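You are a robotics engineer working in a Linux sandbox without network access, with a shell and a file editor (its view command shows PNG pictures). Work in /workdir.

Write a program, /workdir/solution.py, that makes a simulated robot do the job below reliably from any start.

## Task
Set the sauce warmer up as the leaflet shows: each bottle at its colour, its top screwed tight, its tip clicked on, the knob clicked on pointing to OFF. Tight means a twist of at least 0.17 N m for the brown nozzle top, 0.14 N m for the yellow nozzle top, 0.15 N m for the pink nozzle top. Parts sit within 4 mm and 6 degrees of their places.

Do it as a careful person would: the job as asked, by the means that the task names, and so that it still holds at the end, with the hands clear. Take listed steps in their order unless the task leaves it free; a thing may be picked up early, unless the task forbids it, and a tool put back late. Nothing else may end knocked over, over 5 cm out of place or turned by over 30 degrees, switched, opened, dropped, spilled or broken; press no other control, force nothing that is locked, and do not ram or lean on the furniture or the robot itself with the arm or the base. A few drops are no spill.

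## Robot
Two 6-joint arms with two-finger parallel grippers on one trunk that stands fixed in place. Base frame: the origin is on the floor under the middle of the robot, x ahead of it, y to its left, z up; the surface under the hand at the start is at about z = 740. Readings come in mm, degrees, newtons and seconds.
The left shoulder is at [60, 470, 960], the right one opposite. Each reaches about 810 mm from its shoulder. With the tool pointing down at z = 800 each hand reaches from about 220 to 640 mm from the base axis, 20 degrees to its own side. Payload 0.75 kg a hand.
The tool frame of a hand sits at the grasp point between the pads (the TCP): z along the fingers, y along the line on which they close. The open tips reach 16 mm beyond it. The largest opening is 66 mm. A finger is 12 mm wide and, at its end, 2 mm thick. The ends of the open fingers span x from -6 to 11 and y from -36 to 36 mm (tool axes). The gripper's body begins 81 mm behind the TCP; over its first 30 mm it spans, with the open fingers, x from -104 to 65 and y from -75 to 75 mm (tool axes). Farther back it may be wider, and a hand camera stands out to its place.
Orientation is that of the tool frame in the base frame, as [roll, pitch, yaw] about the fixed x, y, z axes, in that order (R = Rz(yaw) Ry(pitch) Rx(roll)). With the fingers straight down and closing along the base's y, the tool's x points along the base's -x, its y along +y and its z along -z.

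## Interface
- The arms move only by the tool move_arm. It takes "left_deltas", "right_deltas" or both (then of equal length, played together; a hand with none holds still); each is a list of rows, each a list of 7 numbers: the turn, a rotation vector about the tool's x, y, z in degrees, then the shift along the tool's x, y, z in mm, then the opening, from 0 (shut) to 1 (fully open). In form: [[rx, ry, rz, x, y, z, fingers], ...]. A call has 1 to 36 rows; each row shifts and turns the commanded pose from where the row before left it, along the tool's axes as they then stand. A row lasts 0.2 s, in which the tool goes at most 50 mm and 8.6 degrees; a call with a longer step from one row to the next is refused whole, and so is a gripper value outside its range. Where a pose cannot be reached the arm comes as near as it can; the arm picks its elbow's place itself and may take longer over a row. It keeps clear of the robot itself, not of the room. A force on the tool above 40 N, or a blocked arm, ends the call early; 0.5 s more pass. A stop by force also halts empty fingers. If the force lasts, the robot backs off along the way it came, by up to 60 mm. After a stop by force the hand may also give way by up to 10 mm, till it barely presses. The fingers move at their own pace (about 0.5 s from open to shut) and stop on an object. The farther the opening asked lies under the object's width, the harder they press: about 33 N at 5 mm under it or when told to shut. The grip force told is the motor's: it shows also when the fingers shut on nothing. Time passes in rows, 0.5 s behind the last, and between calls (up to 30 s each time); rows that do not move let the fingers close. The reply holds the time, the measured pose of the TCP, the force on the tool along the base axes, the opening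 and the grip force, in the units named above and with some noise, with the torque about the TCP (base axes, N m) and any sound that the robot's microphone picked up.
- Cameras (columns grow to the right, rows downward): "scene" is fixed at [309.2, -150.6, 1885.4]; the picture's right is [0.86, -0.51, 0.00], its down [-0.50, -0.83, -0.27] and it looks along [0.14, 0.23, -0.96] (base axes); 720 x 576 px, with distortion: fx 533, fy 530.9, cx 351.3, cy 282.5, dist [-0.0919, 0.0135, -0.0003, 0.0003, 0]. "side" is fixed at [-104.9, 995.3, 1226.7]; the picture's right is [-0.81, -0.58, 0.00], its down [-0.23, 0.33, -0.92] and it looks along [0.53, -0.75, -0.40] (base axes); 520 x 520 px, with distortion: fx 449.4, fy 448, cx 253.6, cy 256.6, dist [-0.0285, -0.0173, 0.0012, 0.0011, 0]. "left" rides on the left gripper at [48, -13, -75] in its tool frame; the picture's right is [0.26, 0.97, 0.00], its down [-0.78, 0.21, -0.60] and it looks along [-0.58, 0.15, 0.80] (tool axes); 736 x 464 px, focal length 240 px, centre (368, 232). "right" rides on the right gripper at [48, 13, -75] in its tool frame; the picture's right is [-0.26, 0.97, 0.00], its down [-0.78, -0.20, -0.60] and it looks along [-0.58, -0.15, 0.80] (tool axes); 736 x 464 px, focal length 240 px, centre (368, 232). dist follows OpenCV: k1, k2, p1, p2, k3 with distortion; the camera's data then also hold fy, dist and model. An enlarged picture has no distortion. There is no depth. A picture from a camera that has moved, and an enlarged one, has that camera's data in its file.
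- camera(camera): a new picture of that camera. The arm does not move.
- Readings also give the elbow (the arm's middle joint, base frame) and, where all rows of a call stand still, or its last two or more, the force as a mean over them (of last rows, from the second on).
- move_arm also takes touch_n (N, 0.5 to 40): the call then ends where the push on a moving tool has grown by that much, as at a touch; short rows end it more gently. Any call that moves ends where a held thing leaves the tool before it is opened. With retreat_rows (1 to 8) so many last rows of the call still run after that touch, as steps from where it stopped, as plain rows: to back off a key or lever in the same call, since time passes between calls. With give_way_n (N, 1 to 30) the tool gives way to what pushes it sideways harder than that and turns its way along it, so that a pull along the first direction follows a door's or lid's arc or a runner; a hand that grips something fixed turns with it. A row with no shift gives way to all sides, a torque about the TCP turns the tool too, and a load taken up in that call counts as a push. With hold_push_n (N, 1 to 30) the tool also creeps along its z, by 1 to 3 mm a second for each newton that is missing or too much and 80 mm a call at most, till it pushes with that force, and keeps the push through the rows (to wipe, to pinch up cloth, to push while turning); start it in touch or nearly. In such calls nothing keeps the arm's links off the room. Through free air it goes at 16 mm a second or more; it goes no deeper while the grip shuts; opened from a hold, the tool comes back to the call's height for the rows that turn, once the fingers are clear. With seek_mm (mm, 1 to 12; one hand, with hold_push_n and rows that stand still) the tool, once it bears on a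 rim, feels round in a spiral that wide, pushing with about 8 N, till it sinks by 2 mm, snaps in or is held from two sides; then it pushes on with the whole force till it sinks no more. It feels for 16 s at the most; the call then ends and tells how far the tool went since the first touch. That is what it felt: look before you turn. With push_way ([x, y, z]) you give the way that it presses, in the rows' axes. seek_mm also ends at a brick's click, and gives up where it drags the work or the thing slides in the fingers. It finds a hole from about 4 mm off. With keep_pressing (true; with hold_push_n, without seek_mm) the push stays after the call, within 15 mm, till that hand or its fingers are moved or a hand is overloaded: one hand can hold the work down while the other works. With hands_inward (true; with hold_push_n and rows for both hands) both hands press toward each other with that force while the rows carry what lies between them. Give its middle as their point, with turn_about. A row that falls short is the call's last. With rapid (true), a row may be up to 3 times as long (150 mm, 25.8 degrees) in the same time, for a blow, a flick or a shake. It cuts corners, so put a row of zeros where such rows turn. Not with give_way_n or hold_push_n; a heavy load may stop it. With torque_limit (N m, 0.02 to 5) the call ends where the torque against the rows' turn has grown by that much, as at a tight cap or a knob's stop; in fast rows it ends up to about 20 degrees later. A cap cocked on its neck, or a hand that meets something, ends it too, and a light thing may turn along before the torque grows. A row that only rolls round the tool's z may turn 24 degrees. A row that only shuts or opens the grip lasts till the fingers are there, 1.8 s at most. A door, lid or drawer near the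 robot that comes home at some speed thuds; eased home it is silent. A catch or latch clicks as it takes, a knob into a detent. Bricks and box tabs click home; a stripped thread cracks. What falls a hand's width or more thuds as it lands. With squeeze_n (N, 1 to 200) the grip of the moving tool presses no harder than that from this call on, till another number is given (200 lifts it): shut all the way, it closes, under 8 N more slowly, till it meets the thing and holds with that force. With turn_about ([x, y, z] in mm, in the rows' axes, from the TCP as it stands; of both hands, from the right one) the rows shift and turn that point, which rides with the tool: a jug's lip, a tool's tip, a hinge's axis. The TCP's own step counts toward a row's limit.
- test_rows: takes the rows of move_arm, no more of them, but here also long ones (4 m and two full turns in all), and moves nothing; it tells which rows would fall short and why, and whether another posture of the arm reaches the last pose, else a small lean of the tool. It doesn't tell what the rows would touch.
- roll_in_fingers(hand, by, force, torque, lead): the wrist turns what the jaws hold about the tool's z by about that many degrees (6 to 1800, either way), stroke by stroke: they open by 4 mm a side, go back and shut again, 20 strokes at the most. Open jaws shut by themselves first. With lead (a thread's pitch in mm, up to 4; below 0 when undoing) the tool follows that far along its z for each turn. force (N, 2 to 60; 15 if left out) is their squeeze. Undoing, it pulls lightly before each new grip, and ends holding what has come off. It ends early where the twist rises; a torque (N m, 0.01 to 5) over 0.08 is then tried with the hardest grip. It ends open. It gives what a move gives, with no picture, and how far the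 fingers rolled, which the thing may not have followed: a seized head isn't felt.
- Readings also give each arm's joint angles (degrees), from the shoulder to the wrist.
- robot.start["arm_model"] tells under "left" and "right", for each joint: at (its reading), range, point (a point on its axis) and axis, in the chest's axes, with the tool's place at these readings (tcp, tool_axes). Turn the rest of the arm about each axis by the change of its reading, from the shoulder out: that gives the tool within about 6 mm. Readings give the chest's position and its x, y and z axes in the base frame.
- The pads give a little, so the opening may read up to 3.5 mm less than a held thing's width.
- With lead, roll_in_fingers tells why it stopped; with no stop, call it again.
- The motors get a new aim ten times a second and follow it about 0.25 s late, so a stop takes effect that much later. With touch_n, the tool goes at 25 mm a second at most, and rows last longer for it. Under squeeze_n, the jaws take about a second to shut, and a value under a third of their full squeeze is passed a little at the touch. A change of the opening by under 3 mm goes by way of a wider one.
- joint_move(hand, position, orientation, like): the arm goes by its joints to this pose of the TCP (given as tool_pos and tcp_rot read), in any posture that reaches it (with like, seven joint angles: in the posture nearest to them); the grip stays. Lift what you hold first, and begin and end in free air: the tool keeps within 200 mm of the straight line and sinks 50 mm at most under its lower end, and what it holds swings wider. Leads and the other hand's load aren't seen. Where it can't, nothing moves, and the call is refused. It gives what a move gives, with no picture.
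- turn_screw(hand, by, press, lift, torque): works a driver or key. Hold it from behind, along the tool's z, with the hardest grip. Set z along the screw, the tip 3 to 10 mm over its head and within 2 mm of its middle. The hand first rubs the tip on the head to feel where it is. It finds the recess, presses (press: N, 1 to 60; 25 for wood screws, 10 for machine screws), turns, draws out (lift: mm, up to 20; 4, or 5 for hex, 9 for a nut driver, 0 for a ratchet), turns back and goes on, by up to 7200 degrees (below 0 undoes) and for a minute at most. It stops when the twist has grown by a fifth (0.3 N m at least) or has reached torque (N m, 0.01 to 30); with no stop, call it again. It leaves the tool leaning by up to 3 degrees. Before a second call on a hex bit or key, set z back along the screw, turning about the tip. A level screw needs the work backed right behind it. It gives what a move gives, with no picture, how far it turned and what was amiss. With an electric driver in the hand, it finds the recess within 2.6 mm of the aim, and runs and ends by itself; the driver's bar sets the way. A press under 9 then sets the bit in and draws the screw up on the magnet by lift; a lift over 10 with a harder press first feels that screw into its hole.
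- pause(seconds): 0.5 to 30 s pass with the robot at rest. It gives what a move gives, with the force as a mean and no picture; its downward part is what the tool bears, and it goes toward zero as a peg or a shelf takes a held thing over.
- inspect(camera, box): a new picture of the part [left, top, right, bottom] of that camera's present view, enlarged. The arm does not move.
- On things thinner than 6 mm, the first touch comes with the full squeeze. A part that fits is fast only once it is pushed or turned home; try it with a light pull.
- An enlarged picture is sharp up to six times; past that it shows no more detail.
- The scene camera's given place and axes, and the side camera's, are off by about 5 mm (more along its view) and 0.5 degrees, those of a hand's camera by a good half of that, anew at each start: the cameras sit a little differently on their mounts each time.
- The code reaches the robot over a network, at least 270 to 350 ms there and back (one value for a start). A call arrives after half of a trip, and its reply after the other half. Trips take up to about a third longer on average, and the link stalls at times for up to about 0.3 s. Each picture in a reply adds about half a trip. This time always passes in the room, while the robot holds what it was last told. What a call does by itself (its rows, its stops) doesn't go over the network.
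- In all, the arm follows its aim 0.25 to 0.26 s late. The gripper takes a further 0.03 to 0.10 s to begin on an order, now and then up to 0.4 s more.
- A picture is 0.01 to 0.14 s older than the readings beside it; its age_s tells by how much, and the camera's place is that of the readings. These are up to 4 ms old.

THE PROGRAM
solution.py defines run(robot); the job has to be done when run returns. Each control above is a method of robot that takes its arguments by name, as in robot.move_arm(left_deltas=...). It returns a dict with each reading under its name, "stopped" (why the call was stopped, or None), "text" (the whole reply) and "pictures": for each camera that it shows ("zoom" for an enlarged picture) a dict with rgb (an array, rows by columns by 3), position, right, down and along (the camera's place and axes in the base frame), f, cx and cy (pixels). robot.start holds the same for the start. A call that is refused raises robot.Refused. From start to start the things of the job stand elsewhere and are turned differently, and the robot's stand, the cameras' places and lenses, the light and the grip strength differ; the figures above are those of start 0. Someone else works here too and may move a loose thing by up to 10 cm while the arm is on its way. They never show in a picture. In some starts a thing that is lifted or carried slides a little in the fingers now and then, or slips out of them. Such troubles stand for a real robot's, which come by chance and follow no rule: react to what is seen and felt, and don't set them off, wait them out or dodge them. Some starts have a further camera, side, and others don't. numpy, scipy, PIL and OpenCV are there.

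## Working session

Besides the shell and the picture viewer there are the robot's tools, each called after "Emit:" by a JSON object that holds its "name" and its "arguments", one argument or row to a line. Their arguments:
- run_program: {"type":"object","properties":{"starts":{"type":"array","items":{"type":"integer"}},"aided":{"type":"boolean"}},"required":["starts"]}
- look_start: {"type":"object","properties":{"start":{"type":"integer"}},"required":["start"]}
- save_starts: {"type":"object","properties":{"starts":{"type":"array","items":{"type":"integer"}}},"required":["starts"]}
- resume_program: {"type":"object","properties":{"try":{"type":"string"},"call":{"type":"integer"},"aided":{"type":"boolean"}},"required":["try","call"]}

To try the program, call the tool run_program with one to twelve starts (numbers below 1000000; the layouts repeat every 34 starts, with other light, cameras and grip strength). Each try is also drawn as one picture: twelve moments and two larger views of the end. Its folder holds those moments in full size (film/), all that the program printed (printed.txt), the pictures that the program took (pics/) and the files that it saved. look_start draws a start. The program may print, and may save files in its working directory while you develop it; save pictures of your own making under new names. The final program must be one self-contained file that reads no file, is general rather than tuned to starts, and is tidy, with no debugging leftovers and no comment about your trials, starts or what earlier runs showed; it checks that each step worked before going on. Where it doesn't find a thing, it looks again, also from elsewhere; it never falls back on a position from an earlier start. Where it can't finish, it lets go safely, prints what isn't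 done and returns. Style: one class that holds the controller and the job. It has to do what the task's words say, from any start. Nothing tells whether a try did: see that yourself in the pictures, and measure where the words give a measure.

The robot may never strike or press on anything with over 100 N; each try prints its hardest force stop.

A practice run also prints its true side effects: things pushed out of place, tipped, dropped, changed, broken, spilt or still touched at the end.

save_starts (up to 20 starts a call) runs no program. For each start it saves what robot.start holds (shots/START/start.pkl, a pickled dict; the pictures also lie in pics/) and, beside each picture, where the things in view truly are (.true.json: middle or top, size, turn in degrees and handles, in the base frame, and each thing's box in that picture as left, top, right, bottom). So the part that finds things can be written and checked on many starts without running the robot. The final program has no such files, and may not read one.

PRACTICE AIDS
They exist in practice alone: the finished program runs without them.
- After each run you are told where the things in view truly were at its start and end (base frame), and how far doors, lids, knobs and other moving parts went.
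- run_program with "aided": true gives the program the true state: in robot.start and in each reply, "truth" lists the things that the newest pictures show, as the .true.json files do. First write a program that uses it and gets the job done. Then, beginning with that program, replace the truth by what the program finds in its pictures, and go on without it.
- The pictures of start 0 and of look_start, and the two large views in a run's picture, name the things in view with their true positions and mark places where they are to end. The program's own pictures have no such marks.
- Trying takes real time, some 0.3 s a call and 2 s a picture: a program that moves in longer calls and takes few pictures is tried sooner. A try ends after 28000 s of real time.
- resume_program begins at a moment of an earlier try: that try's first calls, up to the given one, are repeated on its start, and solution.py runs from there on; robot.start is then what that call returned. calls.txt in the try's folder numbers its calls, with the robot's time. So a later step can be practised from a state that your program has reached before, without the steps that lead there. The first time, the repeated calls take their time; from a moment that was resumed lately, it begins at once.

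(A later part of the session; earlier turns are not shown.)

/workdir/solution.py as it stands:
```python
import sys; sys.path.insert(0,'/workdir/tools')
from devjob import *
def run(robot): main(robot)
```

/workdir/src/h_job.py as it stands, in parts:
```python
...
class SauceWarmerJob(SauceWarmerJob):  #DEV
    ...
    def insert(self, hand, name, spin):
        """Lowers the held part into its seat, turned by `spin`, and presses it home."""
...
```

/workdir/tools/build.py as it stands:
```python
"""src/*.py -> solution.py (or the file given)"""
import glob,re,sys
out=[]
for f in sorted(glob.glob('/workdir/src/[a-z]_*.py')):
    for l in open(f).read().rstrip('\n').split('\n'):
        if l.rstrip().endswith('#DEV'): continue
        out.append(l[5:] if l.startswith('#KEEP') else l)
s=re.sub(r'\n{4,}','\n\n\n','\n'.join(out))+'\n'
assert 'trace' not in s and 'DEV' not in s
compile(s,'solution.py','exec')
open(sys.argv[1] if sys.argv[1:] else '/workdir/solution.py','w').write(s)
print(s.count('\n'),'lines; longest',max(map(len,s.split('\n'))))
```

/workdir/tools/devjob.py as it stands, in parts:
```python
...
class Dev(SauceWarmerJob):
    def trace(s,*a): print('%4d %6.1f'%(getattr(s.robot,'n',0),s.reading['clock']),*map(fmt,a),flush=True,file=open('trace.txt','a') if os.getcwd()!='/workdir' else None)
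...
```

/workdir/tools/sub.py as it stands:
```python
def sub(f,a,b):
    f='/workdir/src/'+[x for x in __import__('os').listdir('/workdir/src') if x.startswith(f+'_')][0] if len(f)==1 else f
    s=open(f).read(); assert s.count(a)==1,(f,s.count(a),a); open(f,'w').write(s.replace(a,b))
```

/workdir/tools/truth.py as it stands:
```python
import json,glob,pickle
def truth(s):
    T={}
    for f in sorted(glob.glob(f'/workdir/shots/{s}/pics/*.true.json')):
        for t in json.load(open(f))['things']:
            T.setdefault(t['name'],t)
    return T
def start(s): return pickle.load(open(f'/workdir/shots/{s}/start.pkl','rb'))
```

```bash
cd /workdir && cat src/e_ctrl.py
```

```text
from d_see import *  #DEV


# ----------------------------------------------------------------------------------------------
# The controller and the job
# ----------------------------------------------------------------------------------------------
MOST_EXTRA = np.radians([0.4, 1.5, 1.2, 0.6, 0.8, 0.6])
YIELD = np.radians([0, 0.4, 0.3, 4.0, 1.4, 0]) / 1000        # a joint's give under 1 N mm
STAND_FRONT, STAND_TOP, WALL = 180.0, 835.0, 850.0
TABLE_AREA = ((225, 800), (-560, 800))
PARK = {"left": pose([270, 520, 1090], tool_down(0)), "right": pose([270, -470, 1090], tool_down(0))}
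PARTS = (["pan", "plate"] + [f"{colour} {kind}" for kind in ("bottle", "top", "tip")
                             for colour in COLOURS] + ["knob"])
LOOK_GAP = {"pan": 22, "plate": 25, "bottle": 20, "top": 70, "tip": 45, "knob": 50}
TRIALS = [rot_z(k * 137.5 * DEG)[:, 0] * 1.1 * math.sqrt(k) for k in range(6)]
SPIRAL = np.array([rot_z(k * 45 * DEG)[:, 0] * (1 + k / 8) for k in range(64)]).reshape(4, 16, 3)
LONG_STROKE, SHORT_STROKE = np.linspace(-140, 140, 36) * DEG, np.linspace(-20, 20, 11) * DEG
STROKE_OPENING = 52.0


class SauceWarmerJob:
    """Finds the parts, corrects the arms' readings by what the cameras see, and assembles."""

    def __init__(self, robot):
        self.robot = robot
        self.reading = robot.start
        self.white = {camera: white_of(p) for camera, p in robot.start["pictures"].items()}
        self.offsets = {hand: np.zeros(6) for hand in HANDS}        # true less read joint angles
        self.mounts = {camera: np.zeros(6) for camera in HANDS + ("scene",)}
        self.aim = {hand: None for hand in HANDS}                   # the commanded pose, if known
        self.ways = {hand: np.zeros(6) for hand in HANDS}           # how each joint last turned
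        self.extra = {hand: np.zeros((2, 6)) for hand in HANDS}     # lag learnt, back and forth
        self.jaws = {hand: FULL_OPENING for hand in HANDS}          # the opening asked for
        self.where = {}                                             # part: its pose
        self.held = {}                                              # hand: (part, pose in the tool)
        self.fallen = {}                                            # part: its pose when it slipped
        self.heard = ""                                             # the sounds since last cleared
        self.holes = {}                                             # colour: its hole, from -1 to 1
        self.missed = []                                            # (part, place where it wasn't)
        self.fitted = []                                            # parts in the warmer
        self.turned = {}                                            # top not yet tight: its turn
        self.home = None                                            # the warmer's place, while aside
        self.retrying = False

    # ------------------------------------------------------------------ readings and plain moves
    def joints(self, hand):
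        """The arm's true joint angles."""
        read = np.radians(self.reading[hand + "_joint angles"])[[0, 1, 3, 4, 5, 6]]
        read *= [-1, 1, 1, -1, 1, -1] if hand == "left" else 1
        J = jacobian(hand, read)[:3]
        miss = self.reading[hand + "_tool_pos"] - forward(hand, read)[:3, 3]
        return read + J.T @ np.linalg.solve(J @ J.T + 1e3 * np.eye(3), miss) + self.offsets[hand]

    def tool(self, hand):
        return forward(hand, self.joints(hand))

    def opening(self, hand):
        return self.reading[hand + "_opening"]

    def command(self, hand, q, push=0.0):
        """The pose to command for true joint angles and a downward push (N): the joints sag, trail
        by their friction and give under the load."""
        _, _, points = forward(hand, q, True)
        out = np.linalg.norm((points[3] - points[0])[:2])
        sag = np.radians([0, -0.003 * out, -0.25, 0, 0, 0])
        friction = np.radians([0.1, 0.2 + 0.0018 * out, 0.35, 0.1, 0.18, 0.18])
        ways, (back, forth) = self.ways[hand], self.extra[hand]
        lag = sag + ways * friction + ((1 - ways) * back + (1 + ways) * forth) / 2
        return forward(hand, q - self.offsets[hand] + lag - push * YIELD * jacobian(hand, q)[2])

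    def relax(self, hand):
        """Commands the pose that holds the arm where it is, which ends any push."""
        self.ways[hand][:] = 0
        aim = self.command(hand, self.joints(hand))
        angles = Rotation.from_matrix(aim[:3, :3]).as_euler("xyz", degrees=True)
        try:
            self.reading = self.robot.joint_move(hand=hand, position=aim[:3, 3].tolist(),
                                                 orientation=angles.tolist(),
                                                 like=self.reading[hand + "_joint angles"])
            self.aim[hand] = aim
        except self.robot.Refused as refusal:  #DEV
            self.trace("   NOTE relax refused", refusal)  #DEV
#KEEP        except self.robot.Refused:
            if self.aim[hand] is None:
                self.aim[hand] = forward(hand, self.joints(hand) - self.offsets[hand])

    def lose(self, hand):
        """Notes that the held part has slipped out of the fingers, and where."""
        name, grip = self.held.pop(hand)
        self.aim[hand] = None
        if name == "housing":
            self.where[name] = self.tool(hand) @ grip
        else:
            self.fallen[name] = self.tool(hand) @ grip
        self.trace("LOST", name, self.tool(hand) @ grip)  #DEV
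        raise RuntimeError(f"the {name} slipped out of the {hand} hand")

    def send(self, hand, steps, **options):
        """Plays steps (a turn in degrees and a shift, in the tool's axes); tells why it stopped."""
        rows = [[float(v) for v in step] + [self.jaws[hand] / FULL_OPENING] for step in steps]
        for first in range(0, len(rows), 36):
            self.reading = self.robot.move_arm(**{hand + "_deltas": rows[first:first + 36]}, **options)
            self.heard += " ".join(line for line in self.reading["text"].splitlines()
                                   if line.startswith("heard"))
            self.noted(hand)  #DEV
            if self.reading["stopped"]:
                break
        if "left the tool" in (self.reading["stopped"] or "") and hand in self.held:
            self.lose(hand)
        if self.reading["stopped"] or "out of reach" in self.reading["text"]:
            self.aim[hand] = None
        elif self.aim[hand] is not None:
            for row in rows:
                self.aim[hand] = self.aim[hand] @ pose(row[3:6], rot(np.radians(row[:3])))
        return self.reading["stopped"]

    def follow(self, hand, path, rest=2, learn=0.0, push=0.0, since=None, **options):
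        """Moves through joint angles, a row each, from the present ones or those of `since`;
        `learn` takes that share of the miss to heart."""
        if self.aim[hand] is None:
            self.relax(hand)
        before, aim, steps = self.joints(hand) if since is None else since, self.aim[hand], []
        for q, force in zip(path, np.broadcast_to(push, len(path))):
            turning = np.clip(np.abs(q - before) / (0.04 * DEG) - 0.5, 0, 1)
            self.ways[hand] += (np.sign(q - before) - self.ways[hand]) * turning
            step = inv(aim) @ self.command(hand, q, force)
            turn, shift = rotvec(step[:3, :3]), step[:3, 3]
            count = int(max(np.linalg.norm(turn) / (8.5 * DEG), np.linalg.norm(shift) / 49)) + 1
            steps += [np.r_[turn / DEG, rot(-turn * k / count) @ shift] / count for k in range(count)]
            before, aim = q, aim @ step
        stopped = self.send(hand, steps + [np.zeros(6)] * rest, **options)
        if self.aim[hand] is not None:
            shares = np.clip(1 + np.outer((-1, 1), self.ways[hand]), 0, 1)
            self.extra[hand] = np.clip(self.extra[hand] + learn * shares * (before - self.joints(hand)),
                                       -MOST_EXTRA, MOST_EXTRA)
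        return stopped

    def set_jaws(self, hand, opening, **options):
        self.jaws[hand] = min(opening, FULL_OPENING)
        self.send(hand, np.zeros((3, 6)), **options)

    @staticmethod
    def straight(hand, start, goal, count):
        """Joint angles along the straight line between two poses (None where out of reach)."""
        turn = rotvec(start[:3, :3].T @ goal[:3, :3])
        return [inverse(hand, pose(start[:3, 3] + s * (goal[:3, 3] - start[:3, 3]),
                                   start[:3, :3] @ rot(s * turn)))
                for s in np.arange(1, count + 1) / count]

    def glide(self, hand, goal, pace=12.0, **options):
        """Moves the tool straight to a pose, `pace` mm a row."""
        start = self.tool(hand)
        step = inv(start) @ goal
        length = max(np.linalg.norm(step[:3, 3]), 150 * np.linalg.norm(rotvec(step[:3, :3])))
        path = self.straight(hand, start, goal, int(length / pace) + 1)
        stopped = self.follow(hand, [q for q in path if q is not None], **options)
        if stopped:
            raise RuntimeError(f"the {hand} arm was {stopped}")

    def settle(self, hand, goal, within=0.7, height=2.0, tries=5):
        """Corrects the tool's pose until it reads right, leaving small errors to the light joints."""
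        for attempt in range(tries + 1):
            q = self.joints(hand)
            now = forward(hand, q)
            miss = np.r_[goal[:3, 3] - now[:3, 3], rotvec(goal[:3, :3] @ now[:3, :3].T)]
            self.trace("settle", miss[:3], miss[3:] / DEG)  #DEV
            level_right = abs(miss[2]) < height and np.linalg.norm(miss[3:]) < (0.6 + within / 2) * DEG
            if (level_right and np.linalg.norm(miss[:2]) < within) or attempt == tries:
                break
            weights = np.r_[3, 3, 0.6, [2 / DEG] * 3]
            moving = [0, 3, 4, 5] if level_right and np.linalg.norm(miss[:2]) < 2.5 else list(range(6))
            J = jacobian(hand, q)[:, moving] * weights[:, None]
            q[moving] += np.linalg.solve(J.T @ J + np.eye(len(moving)) * (0.3 / DEG) ** 2,
                                         J.T @ (miss * weights))
            if self.follow(hand, [q], learn=0.7):
                break
        return np.linalg.norm(miss[:2])

    # ------------------------------------------------------------------ clear paths
    def reach(self, hand, T, bend=28.0):
        """Joint angles for a pose that lies well within the arm's range, else None."""
        q = inverse(hand, T)
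        if q is None or q[2] - UPPER_BEND < bend * DEG or q[4] < 14 * DEG:
            return None
        read = q - self.offsets[hand]
        return q if np.all((read > JOINT_LOW) & (read < JOINT_HIGH)) else None

    def arm_balls(self, hand, q, opening, load=None):
        """Balls round the arm, the hand and its load (a part and its pose in the tool)."""
        T, _, points = forward(hand, q, True)
        balls = hand_balls(opening)
        if load:
            body = shape_of(load[0])
            skin = apply(load[1], np.vstack([body.corners[::2], body.edges[::4, :3]]))
            balls = np.vstack([balls, np.c_[skin, np.ones(len(skin))]])
        forearm = points[2] + np.outer(np.linspace(0, 0.9, 7), points[3] - points[2])
        return np.vstack([np.c_[apply(T, balls[:, :3]), balls[:, 3]], np.c_[forearm, np.full(7, 34)]])

    def clearance(self, balls, ignore=(), where=None):
        """The least gap between balls and the things round them, the table's top aside."""
        points, radii = balls[:, :3], balls[:, 3]
        gap = np.min(np.minimum(np.maximum(points[:, 0] - STAND_FRONT, points[:, 2] - STAND_TOP),
                                WALL - points[:, 0]) - radii)
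        for name, T in (where or self.where).items():
            if name not in ignore:
                body = shape_of(name)
                local = (points - T[:3, 3]) @ T[:3, :3]
                near = np.linalg.norm(local - body.middle, axis=1) - radii - body.bound < min(gap, 60)
                if near.any():
                    gap = min(gap, np.min(distance(body, local[near]) - radii[near]))
        return min(gap, 60.0)

    def raised(self, hand, T, height):
        """The pose lifted to a height, and drawn in toward the shoulder as far as that needs."""
        inward = unit((SHOULDER[hand] - T[:3, 3]) * [1, 1, 0])
        for pull in range(0, 300, 10):
            lifted = shifted(T, UP * max(height - T[2, 3], 0) + inward * pull)
            if height <= T[2, 3] or self.reach(hand, lifted, 20) is not None:
                return lifted
        return T

    def route(self, hand, goal):
        """Joint angles up, across and down to the goal, no higher than it takes to keep clear."""
        start = self.tool(hand)
        opening = max(self.jaws[hand], self.opening(hand))

        def gap_at(q):
            balls = self.arm_balls(hand, q, opening, self.held.get(hand))
            return min(self.clearance(balls), np.min(balls[:, 2] - balls[:, 3]) - TABLE + 12)

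        ends = [(T[:3, 3], gap_at(q)) for T, q in ((start, self.joints(hand)),
                                                   (goal, inverse(hand, goal)))]
        best = (-np.inf, None)
        for height in np.arange(min(start[2, 3], goal[2, 3]), 1200, 30):
            first, last = self.raised(hand, start, height), self.raised(hand, goal, height)
            up, down = (self.straight(hand, a, b, int(np.linalg.norm((a - b)[:3, 3]) / 15) + 1)
                        for a, b in ((start, first), (last, goal)))
            if any(q is None for q in up + down):
                continue
            across = inverse(hand, last) - up[-1]
            count = int(np.max(np.abs(across) * [600, 600, 400, 200, 200, 120]) / 15) + 1
            path = up + [up[-1] + across * k / count for k in range(1, count + 1)] + down
            worst = 0.0
            for q in path:
                at = forward(hand, q)[:3, 3]
                wanted = min([25.0] + [min(gap, 8) - 1 + 0.3 * np.linalg.norm((at - end)[:2])
                                       for end, gap in ends])
                worst = min(worst, gap_at(q) - wanted)
                if worst <= best[0]:
                    break
            best = max(best, (worst, path), key=lambda pair: pair[0])
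            if worst >= 0:
                break
        if best[0] < -15:
            raise RuntimeError(f"the {hand} arm has no clear way")
        return np.array([self.joints(hand)] + best[1])

    def travel(self, hand, goal, pace=42.0):
        """Takes the tool to a pose by a clear route, starting and stopping gently."""
        other = HANDS[hand == "left"]
        if goal is not PARK[hand] and np.linalg.norm((self.tool(other) - PARK[other])[:3, 3]) > 60:
            self.travel(other, PARK[other])
        path = self.route(hand, goal)
        poses = [forward(hand, q) for q in path]
        rows = np.cumsum([0] + [max(np.linalg.norm((a - b)[:3, 3]) / pace, 1e-6,
                                    np.linalg.norm(rotvec(a[:3, :3].T @ b[:3, :3])) / (8.2 * DEG))
                                for a, b in zip(poses, poses[1:])])
        count = math.ceil(rows[-1]) + 3
        speeds = np.minimum(1, np.minimum(np.arange(1, count + 1) / 3, np.arange(count, 0, -1) / 4) ** 1.3)
        times = np.cumsum(speeds) / speeds.sum() * rows[-1]
        stopped = self.follow(hand, np.array([np.interp(times, rows, angles) for angles in path.T]).T)
        if stopped:
            raise RuntimeError(f"the {hand} arm was {stopped}")
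```

```bash
cd /workdir && cat tools/devjob.py tools/replay.py; cat tools/dev.py | head -80; free -m
```

```text
import sys; sys.path.insert(0,'/workdir/tools')
from dev import *
import glob,importlib,os
M=importlib.import_module(os.path.basename(sorted(glob.glob('/workdir/src/[a-z]_*.py'))[-1])[:-3])
globals().update({k:v for k,v in vars(M).items() if not k.startswith('__') and k!='run'})
np.set_printoptions(precision=1,suppress=True,linewidth=250)
TN={'warmer housing':'housing','water pan':'pan','bottle plate':'plate','thermostat knob':'knob','leaflet':'leaflet'}
for c in COLOURS: TN.update({c+' squeeze bottle':c+' bottle',c+' nozzle top':c+' top',c+' tip cap':c+' tip'})
def fmt(a):
    if isinstance(a,np.ndarray):
        if a.shape==(4,4): return '<%.1f %.1f %.1f y%.1f t%.1f>'%(*a[:3,3],yaw_of(a)/DEG,math.acos(min(1,abs(a[2,2])))/DEG)
        return '['+' '.join('%.*f'%(2 if abs(a).max()<1.5 else 1,x) for x in a.ravel())+']' if a.size else '[]'
    return '%.2f'%a if isinstance(a,(float,np.floating)) else str(a)
class Dev(SauceWarmerJob):
    def trace(s,*a): print('%4d %6.1f'%(getattr(s.robot,'n',0),s.reading['clock']),*map(fmt,a),flush=True,file=open('trace.txt','a') if os.getcwd()!='/workdir' else None)
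    def shown(s,view,name,fit,T0=None,spread=None,blockers=()):
        im=np.clip(view.image[...,::-1],0,255).astype(np.uint8).copy()
        im=(255*(im/max(np.percentile(im,99),1)).clip(0,1)**0.7).astype(np.uint8)
        if hasattr(fit,'seen'):
            for p,w in zip(project(view,apply(fit.pose,fit.seen.points)),fit.weights):
                cv2.circle(im,(int(p[0]*16),int(p[1]*16)),24,(0,int(255*w),int(255*(1-w))),-1,cv2.LINE_AA,4)
        cv2.putText(im,'%.2f %.2f'%(fit.support,fit.share),(4,im.shape[0]-8),0,0.7,(255,255,0),2)
        d='fits' if os.getcwd()!='/workdir' else 'view/fits'
        os.makedirs(d,exist_ok=True);cv2.imwrite('%s/%04d_%s.jpg'%(d,getattr(s.robot,'n',0),name.replace(' ','_')),im)
        v={k:x for k,x in vars(view).items() if k not in('layers','image','free')}
        pickle.dump(dict(view=v,png=cv2.imencode('.png',np.clip(view.image*s.white[view.camera]+.5,0,255).astype(np.uint8))[1],white=s.white[view.camera],name=name,T0=T0,spread=spread,blockers=blockers,pose=fit.pose,support=fit.support,eye=s.eye(view)),open('%s/%04d_%s.pkl'%(d,getattr(s.robot,'n',0),name.replace(' ','_')),'wb'))
    def noted(s,h):
        known=('clock','left_','right_','chest','left joints','right joints','stops so far')
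        x=[l[:200] for l in s.reading['text'].split('\n') if not l.startswith(known)]
        if x: s.trace('   NOTE',*x)
    def rep(s,t,h='left'):
        r=s.reading;T=s.tool(h)
        known=('clock','left_','right_','chest','left joints','right joints')
        s.trace(t,T,'F',np.array(r.get(h+'_mean force',r[h+'_wrist_force'])),'Mz %.3f'%(T[:3,2]@r[h+'_torque']),'op',s.opening(h),r[h+'_gripper_force'])
    def true(s,*names,cam='side'):
        r=s.robot.camera(camera=cam);T={TN.get(t['name'],t['name']):t for t in r.get('truth',[])}
        s.trace('      TRUE',*['%s %s y%s t%s'%(n,T[n]['centre'],T[n]['yaw'],T[n]['tilt']) for n in names if n in T]);return T
    def failed(s):
        import traceback;s.trace('FAILED',' < '.join('%s:%d'%(f.name,f.lineno) for f in traceback.extract_tb(sys.exc_info()[2])[::-1]),sys.exc_info()[1]);s.save('failed%d'%s.robot.n)
    def thread(s,name):
        if 'truth' not in s.robot.r.start: return
        T={TN.get(t['name']):t for t in s.robot.camera(camera='left').get('truth',[])}
        if name in T and holder_of(name) in T:
            a=T[holder_of(name)]['yaw']-T[name]['yaw'];z=vars(s).setdefault('zero',{}).setdefault(name,a)
            s.trace('      THREAD %.0f bottle yaw %.0f'%((a-z+30)%360-30,T[holder_of(name)]['yaw']),T[name]['centre'],T[name]['tilt'])
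    def candidate(s,*a): pass
    def keep(s,name,views,area,last):
        if os.getcwd()=='/workdir': return
        V=[{**{k:x for k,x in vars(v).items() if k not in('layers','image','free')},'png':cv2.imencode('.png',np.clip(v.image*s.white[v.camera]+.5,0,255).astype(np.uint8))[1]} for v in views]
        T=s.true(name,cam=views[-1].camera) if 'truth' in s.robot.r.start else {}
        pickle.dump(({k:v for k,v in vars(s).items() if k not in('robot','views')},name,V,area,last,T.get(name)),open('spot_%04d.pkl'%s.robot.n,'wb'))
    def save(s,tag):
        pickle.dump(({k:v for k,v in vars(s).items() if k not in('robot','views')},s.robot.n,s.robot.start),open(f'state_{tag}.pkl'.replace(' ','_'),'wb'));s.trace('SAVED',tag)
    @classmethod
    def resume(c,robot,path):
        d,n,st=pickle.load(open(path,'rb'));s=c(SimpleNamespace(start=st));vars(s).update(d);s.robot=Log(robot);s.robot.n=n;s.robot.start=st
        print('resumed',path,robot.start.get('clock'),s.reading['clock']);return s
    def compare(s,things):
        out=[]
        for t in things:
            n=TN[t['name']]
            if n not in s.where: out.append(n+' MISSING');continue
            T=s.where[n];b=shape_of(n);d=apply(T,b.middle)-t['centre']
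            out.append(n[:2]+n.split()[-1][:3]+'(%.0f,%.0f'%tuple(d[:2])+(',%.0fd'%(wrap(yaw_of(T)-t['yaw']*DEG,b.period)/DEG) if b.period else '')+')')
        print('ERR',*out)

def main(robot,state=None):
    import traceback
    j=Dev.resume(robot,'/workdir/runs/'+state) if state else Dev(Log(robot));t=time.time()
    try: j.work()
    except Exception as e:
        j.trace('FAILED',traceback.format_exc());print('FAILED',repr(e)[:200])
    print('fitted',len(j.fitted),'real %.0f cpu %.0f'%(time.time()-t,time.process_time()))
import sys; sys.path.insert(0,'/workdir/tools')
from devjob import *
from truth import truth
class Replay(Dev):
    """survey on the pictures of an earlier run"""
    def travel(s,*a,**k): pass
    def vantage(s,*a,**k): pass
def replay(run,quiet=False):
    L=load('/workdir/runs/'+run,False);st=L[0][2]
    def dec(r):
        for p in r['pictures'].values(): p['rgb']=cv2.imdecode(p['rgb'],1)
        return r
    pics=iter([r for n,k,r in L if n=='camera'])
    j=Replay(SimpleNamespace(start=dec(st),camera=lambda camera:dec(next(pics))))
    j.log=[]
    if quiet: j.trace=lambda *a:j.log.append(a)
    j.survey();return j
if __name__=='__main__':
    for run in sys.argv[1:]:
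        j=replay(run,True)
        print(run,*['%s %.2f'%(a[1][:2]+a[1].split()[-1][:3],a[2]) for a in j.log if a[0]=='search'])
        print('   ',*map(fmt,[a for a in j.log if a[0]=='calibrate'][-1][1:5]))
        [print('   ',*map(fmt,a)) for a in j.log if a[0] in ('first','labels')]
        j.compare(truth(int(run.split('start')[1])%34).values())
import sys,pickle,time,atexit
sys.path.insert(0,'/workdir/src')
from a_kin import *
class Log:
    def __init__(s,robot):
        s.r=robot;s.start=robot.start;s.Refused=robot.Refused;s.f=open('log.pkl','wb');s.n=0;s.put('start',{},robot.start)
    def put(s,n,k,r):
        r=dict(r)
        if r.get('pictures'): r['pictures']={c:{a:(b if a!='rgb' else cv2.imencode('.png',b)[1]) for a,b in p.items()} for c,p in r['pictures'].items()}
        pickle.dump((n,k,r),s.f);s.f.flush()
    def note(s,**k): pickle.dump(('note',k,{}),s.f);s.f.flush()
    def __getattr__(s,n):
        def f(**k):
            s.n+=1
            r=getattr(s.r,n)(**k);s.put(n,k,r);return r
        return f
def load(d,pics=True):
    f=open(d+'/log.pkl','rb');L=[]
    while 1:
        try: n,k,r=pickle.load(f)
        except Exception: break
        if pics:
            for p in (r.get('pictures') or {}).values(): p['rgb']=cv2.imdecode(p['rgb'],1)
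        L.append((n,k,r))
    return L
def read(r,h): return pose(r[h+'_tool_pos'],Rotation.from_euler('xyz',r[h+'_tcp_rot'],degrees=True).as_matrix())
class Simple:
    def __init__(s,robot):
        s.r=Log(robot);s.last=robot.start;s.cmd={h:read(robot.start,h) for h in HANDS};s.g={h:1 for h in HANDS}
    def go(s,h,T,**k):
        a=inverse(h,s.cmd[h]);b=inverse(h,T)
        n=1
        while 1:
            P=[s.cmd[h]]+[forward(h,a+(b-a)*i/n) for i in range(1,n+1)]
            D=[inv(P[i])@P[i+1] for i in range(n)]
            rows=np.array([[*np.degrees(rotvec(d[:3,:3])),*d[:3,3],s.g[h]] for d in D])
            if np.linalg.norm(rows[:,:3],axis=1).max()<8.3 and np.linalg.norm(rows[:,3:6],axis=1).max()<40: break
            n+=1
        rows=rows.tolist()+[[0]*6+[s.g[h]]]*2
        for i in range(0,len(rows),36):
            s.last=s.r.move_arm(**{h+'_deltas':rows[i:i+36]},**k)
            if s.last['stopped']: print('STOP',s.last['stopped'])
        s.cmd[h]=T;s.r.note(hand=h,cmd=T)
        return s.last
               total        used        free      shared  buff/cache   available
Mem:            3984         307        3739          13         122        3676
Swap:              0           0           0
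```

```bash
cd /workdir && cat tools/sub.py && python3 - <<'E'
import sys; sys.path.insert(0,'tools')
from sub import sub
sub('f','''        self.trace("search", name, round(best[0], 2), best[1])  #DEV
''','''        for view in views:
            view.layers.clear()
        self.trace("search", name, round(best[0], 2), best[1])  #DEV
''')
E
python3 /tmp/mem.py 029_start108 | grep -v first_s
```

```text
def sub(f,a,b):
    f='/workdir/src/'+[x for x in __import__('os').listdir('/workdir/src') if x.startswith(f+'_')][0] if len(f)==1 else f
    s=open(f).read(); assert s.count(a)==1,(f,s.count(a),a); open(f,'w').write(s.replace(a,b))
start 10
imported 94 94
search housing 167 248 1.5s
fit_fingers  229 248 0.1s
fit_fingers  276 276 0.1s
calibrate  269 318 0.2s
search leaflet 359 359 4.4s
search plate 372 372 8.6s
search pan 372 372 7.4s
search pink bottle 372 372 1.0s
search yellow bottle 372 372 1.0s
search brown bottle 374 374 1.1s
calibrate  374 374 0.6s
search pink top 374 374 1.2s
search yellow top 387 387 1.3s
search brown top 387 387 1.2s
search knob 343 408 2.1s
calibrate  343 408 0.7s
search pink tip 374 426 2.7s
search yellow tip 374 426 2.6s
search brown tip 344 426 2.4s
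```

```bash
cd /workdir && cat src/c_parts.py
```

```text
from b_shape import *  #DEV


# ----------------------------------------------------------------------------------------------
# The parts, each in its own frame with the origin under its middle. The housing's x runs toward
# the knob and its y toward OFF; the knob's y is its pointer.
# ----------------------------------------------------------------------------------------------
TABLE = 740.0
COLOURS = ("brown", "yellow", "pink")
TIGHT = {"brown": 0.17, "yellow": 0.14, "pink": 0.15}
WELL = np.array([-32.3, 5.9, 20.0])
SHAFT = np.array([119.1, 6.0, 87.0])
HOLE_PITCH = 71.0
RELIEF_CORNER = np.float32([0, -800])
NO_POINTS = np.zeros((0, 3))


def described(body, core=NO_POINTS, ring=NO_POINTS, period=None):
    """Adds points that show the part's colour (core), points beside it that don't (ring), and
    the turn after which it looks the same again (None: it is round)."""
    body.core, body.ring, body.period = core, ring, period
    return body


def housing_shape():
    x, y, _ = WELL
    edges = [rim(rectangle(311.6, 131.4, (36, 18)), 83.7),
             rim(rectangle(226.2, 95.2, (28, 14), x, y), 83.7, below=180),
             rim(rectangle(311.6, 131.4, (16, 8)), 20, above=0),
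             rim(circle(7.1, 16, *SHAFT[:2]), 87), posts(311.6, 131.4, 20, 83.7, 7)]
    edges += [rim(rectangle(69, 14.4, (5, 2), -35 + 71.4 * k, -53), 83.7, below=90)
              for k in (-1, 0, 1)]
    walls = [grid((-156, 156), (-66, y - 48), (0, 83.7)), grid((-156, 156), (y + 48, 66), (0, 83.7)),
             grid((-156, x - 113), (-66, 66), (0, 83.7)), grid((x + 113, 156), (-66, 66), (0, 83.7))]
    floor = grid((-156, 156), (-66, 66), (0, WELL[2] - 1))
    core = np.vstack([grid((92, 120, 147), (-52, -38, 52), (83.7,)),
                      grid((-130, -80, -30, 20), (60,), (83.7,))])
    return described(shape(edges, walls + [floor]), core, period=2 * math.pi)


def pan_shape():
    edges = [rim(rectangle(222.8, 92.8, (30, 12), corner=10), 83),
             rim(rectangle(223.5, 93, (12, 5), corner=10), 0, above=0, below=-90),
             rim(rectangle(220.4, 89.8, (16, 6), corner=10), 1.2, above=180, below=90)]
    walls = [grid((-111.4, 111.4), (45 * s, 46.4 * s), (0, 83)) for s in (-1, 1)]
    walls += [grid((110 * s, 111.4 * s), (-46.4, 46.4), (0, 83)) for s in (-1, 1)]
    return described(shape(edges, walls + [grid((-111, 111), (-46, 46), (0, 1.2))]), period=math.pi)


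def plate_shape():
    edges = [rim(rectangle(232, 98, (24, 10)), 12.2)]
    edges += [rim(circle(27.1, 24, k * HOLE_PITCH), 12.2, below=180) for k in (-1, 0, 1)]
    solids = [grid((-116, 116), (-49, 49), (8.5, 12.2))]
    for x in (-113.3, 113.3):
        edges += [rim(rectangle(4.6, 31.4, (1, 6), x, corner=1), 32), posts(4.6, 31.4, 12, 32, 3, x)]
        solids.append(grid((x - 2.3, x + 2.3), (-15.7, 15.7), (12, 32)))
    core = grid((-104, -36, 36, 104), (-36, 36), (12.2,))
    ring = np.vstack([grid((-71, 0, 71), (0,), (12.2,)), grid((-60, 60), (-68, 68), (12.2,))])
    return described(shape(edges, solids), core, ring, math.pi)


def leaflet_shape():
    sheet = pose([0, -96, 4.5], rot([60.1 * DEG, 0, 0]))
    edges = [rim(rectangle(421, 300, (30, 20), 0, 150), 0, below=90),
             rim(rectangle(159, 65, (24, 12), 101, 43), 0, below=90)]
    solid = np.vstack([apply(sheet, grid((-210, 210), (0, 300), (0,))),
                       grid((-210, 210), (-96, 96), (0,))])
    core = apply(sheet, grid((150, 176), (18, 68), (0.5,)))
    return described(shape([moved_edges(sheet, e) for e in edges], [solid]), core,
                     period=2 * math.pi)


def bottle_shape():
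    body = turned([(24.5, 0), (26, 1.8), (26, 123.6), (16, 134.3), (16, 148.6)],
                  [(0, 3), (3, 4)], [0, 24, 64, 0, 40], [rim(circle(15, 40), 148.6, below=180)])
    return described(body, grid((0,), (-17, 0, 17), (25, 70, 112)), grid((0,), (-35, 35), (40, 110)))


def top_shape():
    body = turned([(19.9, 0), (20, 16), (8.9, 16), (4.4, 32), (3.4, 32), (3.4, 42)],
                  [(0, 1), (2, 3), (4, 5)], [32, 48, 16, 0, 0, 12])
    return described(body, level(circle(13, 8), 12), grid((-8, 8), (-27, 27), (8,)))


def tip_shape():
    body = turned([(6.9, 0), (6.9, 14), (5.1, 18.8)], [(0, 2)], [24, 16, 24])
    return described(body, level(circle(2.5, 4), 11), grid((-3, 3), (-13, 13), (10,)))


def knob_shape():
    body = turned([(16.9, 0), (16.9, 8.5), (15.5, 12)], [(0, 2)], [32, 32, 24],
                  [rim(rectangle(9.9, 26.6, (4, 12), corner=1.5), 23.8), posts(9.9, 26.6, 12, 23.8, 3),
                   rim(rectangle(2.8, 9.3, (2, 8), 0, 7.6, 0), 25.5, below=90)],
                  [grid((-4.95, 4.95), (-13.3, 13.3), (12, 23.8))])
    return described(body, level(circle(11, 8), 8), level(circle(26, 8), 8), 2 * math.pi)


SHAPES = {"housing": housing_shape(), "leaflet": leaflet_shape(), "pan": pan_shape(),
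          "plate": plate_shape(), "bottle": bottle_shape(), "top": top_shape(),
          "tip": tip_shape(), "knob": knob_shape()}


# For each kind: what it sits in, where, and how deep it goes in before it rests.
SEATS = {"pan": ("housing", WELL, 63.7), "plate": ("pan", (0, 0, 74.5), 8.5),
         "bottle": ("plate", (0, 0, -71), 83.2), "top": ("{} bottle", (0, 0, 141.4), 7.2),
         "tip": ("{} top", (0, 0, 32.7), 9.3), "knob": ("housing", SHAFT, 8.4)}
THREAD_TURN, THREAD_DEPTH = 720 * DEG, 6.0

# For each kind: the tilts (degrees) at which it may come to rest on something level.
LYING = {"pan": (0, 0, 0, 90, -90), "plate": (0,), "bottle": (0, 90, 90), "top": (0, 90, 122),
         "tip": (0, 90), "knob": (0, 90)}


def kind_of(name):
    return name.split()[-1]


def shape_of(name):
    return SHAPES[kind_of(name)]


def holder_of(name):
    return SEATS[kind_of(name)][0].format(name.split()[0])


def gripped_with(name):
    """The part, and what the fingers may come close to when they hold it in its place."""
    return (name, holder_of(name)) if kind_of(name) in ("plate", "top") else (name,)


def colour_of(name):
    return {"housing": "red", "leaflet": "red", "plate": "black", "knob": "black",
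            "pan": None}.get(name, name.split()[0])


# ----------------------------------------------------------------------------------------------
# The hand, in the tool's frame
# ----------------------------------------------------------------------------------------------
MOUNT = {"left": pose([48, -12.7, -75], rot(np.radians([-31.146, -23.976, 72.432]))),
         "right": pose([48, 12.7, -75], rot(np.radians([-25.673, -33.356, 100.788])))}
PADS = np.array([2.0, 0.0, 13.0])


def fingers_shape(opening):
    edges, solids = [], []
    for s in (-1, 1):
        def at(x, out, z):
            return [x, s * (opening / 2 + out), z]
        inward = [0, -s, 0]
        edges += [line(at(-2.2, 0.6, 16.7), at(8.6, 0.6, 16.7), 10, inward, [0, 0, 1]),
                  line(at(-2.2, 0.6, 16.7), at(-20.4, 5.6, -34.8), 16, inward, [-1, 0, 0]),
                  line(at(8.6, 0.6, 16.7), at(15.4, 7.3, -34.8), 8, inward, [1, 0, 0]),
                  line(at(7.7, 2.8, 16.7), at(18.2, 25.1, -34.8), 16, [1, 0, 0], [0, s, 0])]
        solids.append(np.array([at(-2.2, 0.6, 16.7), at(8.6, 0.6, 16.7), at(7.7, 2.8, 16.7),
                                at(-28, 10, -60), at(18.5, 11, -60), at(23, 35, -60),
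                                at(-25, 33, -60)]))
    return shape(edges, solids)


def hand_balls(opening):
    """Balls (x, y, z, radius) that cover the fingers, the gripper's body and its two cameras."""
    balls = [[x, s * (opening / 2 + out), z, radius] for s in (-1, 1)
             for xs, out, z, radius in (((-1, 3, 7), 1.5, 14, 2), ((-3, 2, 7), 4, 6, 3.5),
                                        ((-5, 1, 7), 7, -4, 5.5), ((-9, 0, 8), 11, -18, 8),
                                        ((-13, -2, 9), 15, -34, 10), ((-19, -4, 11), 20, -52, 13),
                                        ((-14, 10), 20, -72, 15))
             for x in xs]
    return np.vstack([balls, grid((-18, 4, 26), (-61, -40, -20, 0, 20, 40, 61), (-95,), (16,)),
                      grid((54,), (-13, 13), (-82,), (15,)),
                      grid((-50, -82), (-10, 10), (-116,), (24,)),
                      grid((0,), (0,), (-135, -170, -200), (38,))])


def grips_at(x, y, floor, width, opening, tilts, count, heading=0.0, cost=0.0):
    """Grips that pinch a part at (x, y) with the fingertips down to `floor`, one for each tilt.
    Each may also be taken turned about the part's axis, by any of `count` equal steps."""
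    grips = []
    for tilt in tilts:
        R = tool_down(heading * DEG, tilt * DEG)
        lowest = min(R[2] @ (-2.2, 0, 16.7), R[2] @ (8.6, 0, 16.7))
        at = np.r_[(x, y) - R[:2] @ PADS, floor - lowest]
        angles = np.arange(count) * 2 * math.pi / count
        grips.append(SimpleNamespace(poses=[pose(rotation=rot_z(a)) @ pose(at, R) for a in angles],
                                     spins=angles, width=width, opening=opening,
                                     cost=cost + abs(tilt) / 10))
    return grips


BOTH_WAYS = (0, 8, -8, 16, -16, 24, -24, 32)
GRIPS = {"housing": sum((grips_at(x, -53.7, 62, 24, 46, BOTH_WAYS, 1, heading, abs(x - 10) / 15)
                         for x in (10, -20) for heading in (0, 180)), []),
         "pan": sum((grips_at(0, 45.8 * s, 66, 1.4, 30, BOTH_WAYS, 2)
                     + grips_at(110.7 * s, 0, 62, 1.4, 30, (35, -35, 45, -45), 2, 90, 15)
                     for s in (-1, 1)), []),
         "plate": sum((grips_at(0, 38 * s, 4, 21.8, 42, BOTH_WAYS, 2)
                       + grips_at(35.5 * s, 0, 4, 17.5, 38, BOTH_WAYS, 2, 90) for s in (-1, 1)), []),
         "bottle": grips_at(0, 0, 97, 51.8, 66, (0, 6, 12, 20, 30, 40, 50, 60, 70, 80), 24),
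         "top": (grips_at(0, 0, 5, 39.8, 56, (0, 4, 8, 12, 16, 22, 30, 38), 24)
                 + grips_at(0, 0, 3, 39.8, 56, (48, 80), 24, cost=15)),
         "tip": (grips_at(0, 0, 5, 13.8, 30, (0, 5, 10, 16, 22, 27, 32, 38), 24)
                 + grips_at(0, 0, 3, 13.8, 30, (48, 70), 24, cost=15)),
         "knob": (grips_at(0, 0, 14, 9.6, 28, BOTH_WAYS, 2, 90)
                  + grips_at(0, 0, 2.5, 33.8, 50, (0, 8, 16, 24, 32, 38, 48), 24, cost=3))}
```

```bash
cd /workdir && python3 tools/build.py && wc -l solution.py && python3 -m pyflakes solution.py 2>&1 | head
```

```text
2032 lines; longest 113
2032 solution.py
python3.13: No module named pyflakes
```

Emit:
{"name": "run_program", "arguments": {
  "starts": [140,145,149,150]
}}

```text
start 140: the program ran to its end; ended at 1675 s after 756 calls; force stops 3, the hardest at 40 N; side effects: none; picture: runs/030_start140/film.png
truly, at the start (base frame, mm): warmer housing middle [495.0, 126.0, 788.0], turned -95.0 degrees; water pan middle [501.0, 460.0, 782.0], turned 93.0 degrees; bottle plate middle [326.0, 482.0, 757.0], turned -87.0 degrees; brown squeeze bottle middle [692.0, -207.0, 814.0], turned -16.0 degrees; yellow squeeze bottle middle [661.0, -120.0, 814.0], turned 38.0 degrees; pink squeeze bottle middle [574.0, -156.0, 814.0], turned -65.0 degrees; brown nozzle top middle [325.0, -18.0, 761.0], turned -115.0 degrees; brown tip cap middle [281.0, -231.0, 749.0], turned 100.0 degrees; yellow nozzle top middle [494.0, -123.0, 761.0], turned -121.0 degrees; yellow tip cap middle [421.0, -88.0, 749.0], turned 2.0 degrees; pink nozzle top middle [575.0, -274.0, 761.0], turned 17.0 degrees; pink tip cap middle [458.0, -217.0, 749.0], turned 138.0 degrees; thermostat knob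 middle [292.0, 125.0, 753.0], turned 23.0 degrees; leaflet middle [713.0, 155.0, 873.0], turned -90.0 degrees
truly, at the end (base frame, mm): warmer housing middle [495.0, 126.0, 788.0], turned -95.0 degrees; water pan middle [502.0, 157.0, 802.0], turned 85.0 degrees; bottle plate middle [501.0, 156.0, 851.0], turned -95.0 degrees; brown squeeze bottle middle [508.0, 228.0, 838.0], turned 82.0 degrees; yellow squeeze bottle middle [501.0, 156.0, 838.0], turned -132.0 degrees; pink squeeze bottle middle [494.0, 86.0, 839.0], turned 33.0 degrees; brown nozzle top middle [508.0, 228.0, 921.0], turned -23.0 degrees; brown tip cap middle [508.0, 228.0, 942.0], turned -118.0 degrees; yellow nozzle top middle [501.0, 156.0, 921.0], turned -12.0 degrees; yellow tip cap middle [501.0, 156.0, 942.0], turned -64.0 degrees; pink nozzle top middle [494.0, 86.0, 921.0], turned 37.0 degrees; pink tip cap middle [494.0, 85.0, 942.0], turned 163.0 degrees; thermostat knob middle [490.0, 7.0, 840.0], turned -95.0 degrees

start 145: the program ran to its end; ended at 1420 s after 659 calls; force stops 1, the hardest at 40 N; side effects: none; picture: runs/030_start145/film.png
truly, at the start (base frame, mm): warmer housing middle [503.0, 218.0, 788.0], turned -88.0 degrees; water pan middle [614.0, 560.0, 782.0], turned 136.0 degrees; bottle plate middle [411.0, 514.0, 757.0], turned -88.0 degrees; brown squeeze bottle middle [650.0, -147.0, 814.0], turned 15.0 degrees; yellow squeeze bottle middle [439.0, -18.0, 814.0], turned -161.0 degrees; pink squeeze bottle middle [548.0, -95.0, 814.0], turned 57.0 degrees; brown nozzle top middle [349.0, 88.0, 761.0], turned -7.0 degrees; brown tip cap middle [334.0, 163.0, 749.0], turned 141.0 degrees; yellow nozzle top middle [369.0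, -112.0, 761.0], turned 25.0 degrees; yellow tip cap middle [332.0, -4.0, 749.0], turned -158.0 degrees; pink nozzle top middle [462.0, -314.0, 761.0], turned -177.0 degrees; pink tip cap middle [510.0, -15.0, 749.0], turned 56.0 degrees; thermostat knob middle [267.0, 158.0, 753.0], turned 95.0 degrees; leaflet middle [723.0, 170.0, 873.0], turned -88.0 degrees
truly, at the end (base frame, mm): warmer housing middle [503.0, 218.0, 788.0], turned -88.0 degrees; water pan middle [506.0, 250.0, 802.0], turned 91.0 degrees; bottle plate middle [505.0, 251.0, 851.0], turned -89.0 degrees; brown squeeze bottle middle [503.0, 321.0, 838.0], turned 130.0 degrees; yellow squeeze bottle middle [504.0, 251.0, 838.0], turned 23.0 degrees; pink squeeze bottle middle [506.0, 181.0, 838.0], turned 147.0 degrees; brown nozzle top middle [503.0, 321.0, 921.0], turned 93.0 degrees; brown tip cap middle [503.0, 321.0, 942.0], turned 155.0 degrees; yellow nozzle top middle [503.0, 251.0, 921.0], turned -154.0 degrees; yellow tip cap middle [503.0, 251.0, 942.0], turned -170.0 degrees; pink nozzle top middle [506.0, 181.0, 921.0], turned -113.0 degrees; pink tip cap middle [506.0, 181.0, 942.0], turned 42.0 degrees; thermostat knob middle [511.0, 99.0, 840.0], turned -88.0 degrees

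start 149: the program ran to its end; ended at 1703 s after 795 calls; force stops 3, the hardest at 40 N; side effects: none; picture: runs/030_start149/film.png
truly, at the start (base frame, mm): warmer housing middle [546.0, 208.0, 788.0], turned -78.0 degrees; water pan middle [663.0, 528.0, 782.0], turned -44.0 degrees; bottle plate middle [448.0, 517.0, 757.0], turned -82.0 degrees; brown squeeze bottle middle [682.0, -220.0, 814.0], turned -21.0 degrees; yellow squeeze bottle middle [672.0, -13.0, 814.0], turned -78.0 degrees; pink squeeze bottle middle [706.0, -135.0, 814.0], turned 66.0 degrees; brown nozzle top middle [475.0, -46.0, 761.0], turned -66.0 degrees; brown tip cap middle [465.0, -173.0, 749.0], turned 83.0 degrees; yellow nozzle top middle [549.0, -156.0, 761.0], turned -10.0 degrees; yellow tip cap middle [341.0, -83.0, 749.0], turned -164.0 degrees; pink nozzle top middle [556.0, -234.0, 761.0], turned 141.0 degrees; pink tip cap middle [372.0, 312.0, 749.0], turned -178.0 degrees; thermostat knob middle [367.0, 160.0, 753.0], turned 99.0 degrees
truly, at the end (base frame, mm): warmer housing middle [546.0, 208.0, 788.0], turned -78.0 degrees; water pan middle [545.0, 239.0, 802.0], turned -78.0 degrees; bottle plate middle [545.0, 238.0, 851.0], turned -79.0 degrees; brown squeeze bottle middle [530.0, 309.0, 838.0], turned 157.0 degrees; yellow squeeze bottle middle [545.0, 239.0, 838.0], turned -152.0 degrees; pink squeeze bottle middle [558.0, 168.0, 838.0], turned -148.0 degrees; brown nozzle top middle [530.0, 309.0, 921.0], turned 82.0 degrees; brown tip cap middle [530.0, 309.0, 942.0], turned 141.0 degrees; yellow nozzle top middle [545.0, 239.0, 921.0], turned 159.0 degrees; yellow tip cap middle [545.0, 239.0, 942.0], turned -138.0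 degrees; pink nozzle top middle [558.0, 168.0, 921.0], turned -107.0 degrees; pink tip cap middle [558.0, 168.0, 942.0], turned 179.0 degrees; thermostat knob middle [367.0, 160.0, 753.0], turned 99.0 degrees
Trouble: no hand can get at the knob or its place.
Trouble: no hand can get at the knob or its place.
Trouble: no hand can get at the knob or its place.
Trouble: no hand can get at the knob or its place.
Not done: the knob isn't fitted.

start 150: the program ran to its end; ended at 1795 s after 846 calls; force stops 6, the hardest at 40 N; side effects: none; picture: runs/030_start150/film.png
truly, at the start (base frame, mm): warmer housing middle [526.0, 161.0, 788.0], turned -85.0 degrees; water pan middle [506.0, 521.0, 782.0], turned -94.0 degrees; bottle plate middle [326.0, 502.0, 757.0], turned -89.0 degrees; brown squeeze bottle middle [638.0, -130.0, 814.0], turned -128.0 degrees; yellow squeeze bottle middle [565.0, -49.0, 814.0], turned -3.0 degrees; pink squeeze bottle middle [546.0, -169.0, 814.0], turned -114.0 degrees; brown nozzle top middle [396.0, -31.0, 761.0], turned -139.0 degrees; brown tip cap middle [402.0, 142.0, 749.0], turned -115.0 degrees; yellow nozzle top middle [337.0, -149.0, 761.0], turned 66.0 degrees; yellow tip cap middle [259.0, -4.0, 749.0], turned 79.0 degrees; pink nozzle top middle [444.0, -191.0, 761.0], turned -106.0 degrees; pink tip cap middle [406.0, 23.0, 749.0], turned -37.0 degrees; thermostat knob middle [326.0, 230.0, 753.0], turned 109.0 degrees
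truly, at the end (base frame, mm): warmer housing middle [524.0, 159.0, 788.0], turned -87.0 degrees; water pan middle [527.0, 190.0, 802.0], turned 93.0 degrees; bottle plate middle [526.0, 189.0, 851.0], turned -87.0 degrees; brown squeeze bottle middle [522.0, 261.0, 838.0], turned -48.0 degrees; yellow squeeze bottle middle [527.0, 190.0, 838.0], turned -161.0 degrees; pink squeeze bottle middle [530.0, 118.0, 838.0], turned 135.0 degrees; brown nozzle top middle [522.0, 261.0, 921.0], turned -37.0 degrees; brown tip cap middle [522.0, 261.0, 942.0], turned -126.0 degrees; yellow nozzle top middle [527.0, 190.0, 921.0], turned -111.0 degrees; yellow tip cap middle [527.0, 190.0, 942.0], turned -172.0 degrees; pink nozzle top middle [530.0, 118.0, 921.0], turned -177.0 degrees; pink tip cap middle [530.0, 118.0, 942.0], turned -64.0 degrees; thermostat knob middle [536.0, 40.0, 841.0], turned -87.0 degrees
Trouble: the plate slipped out of the left hand.
```

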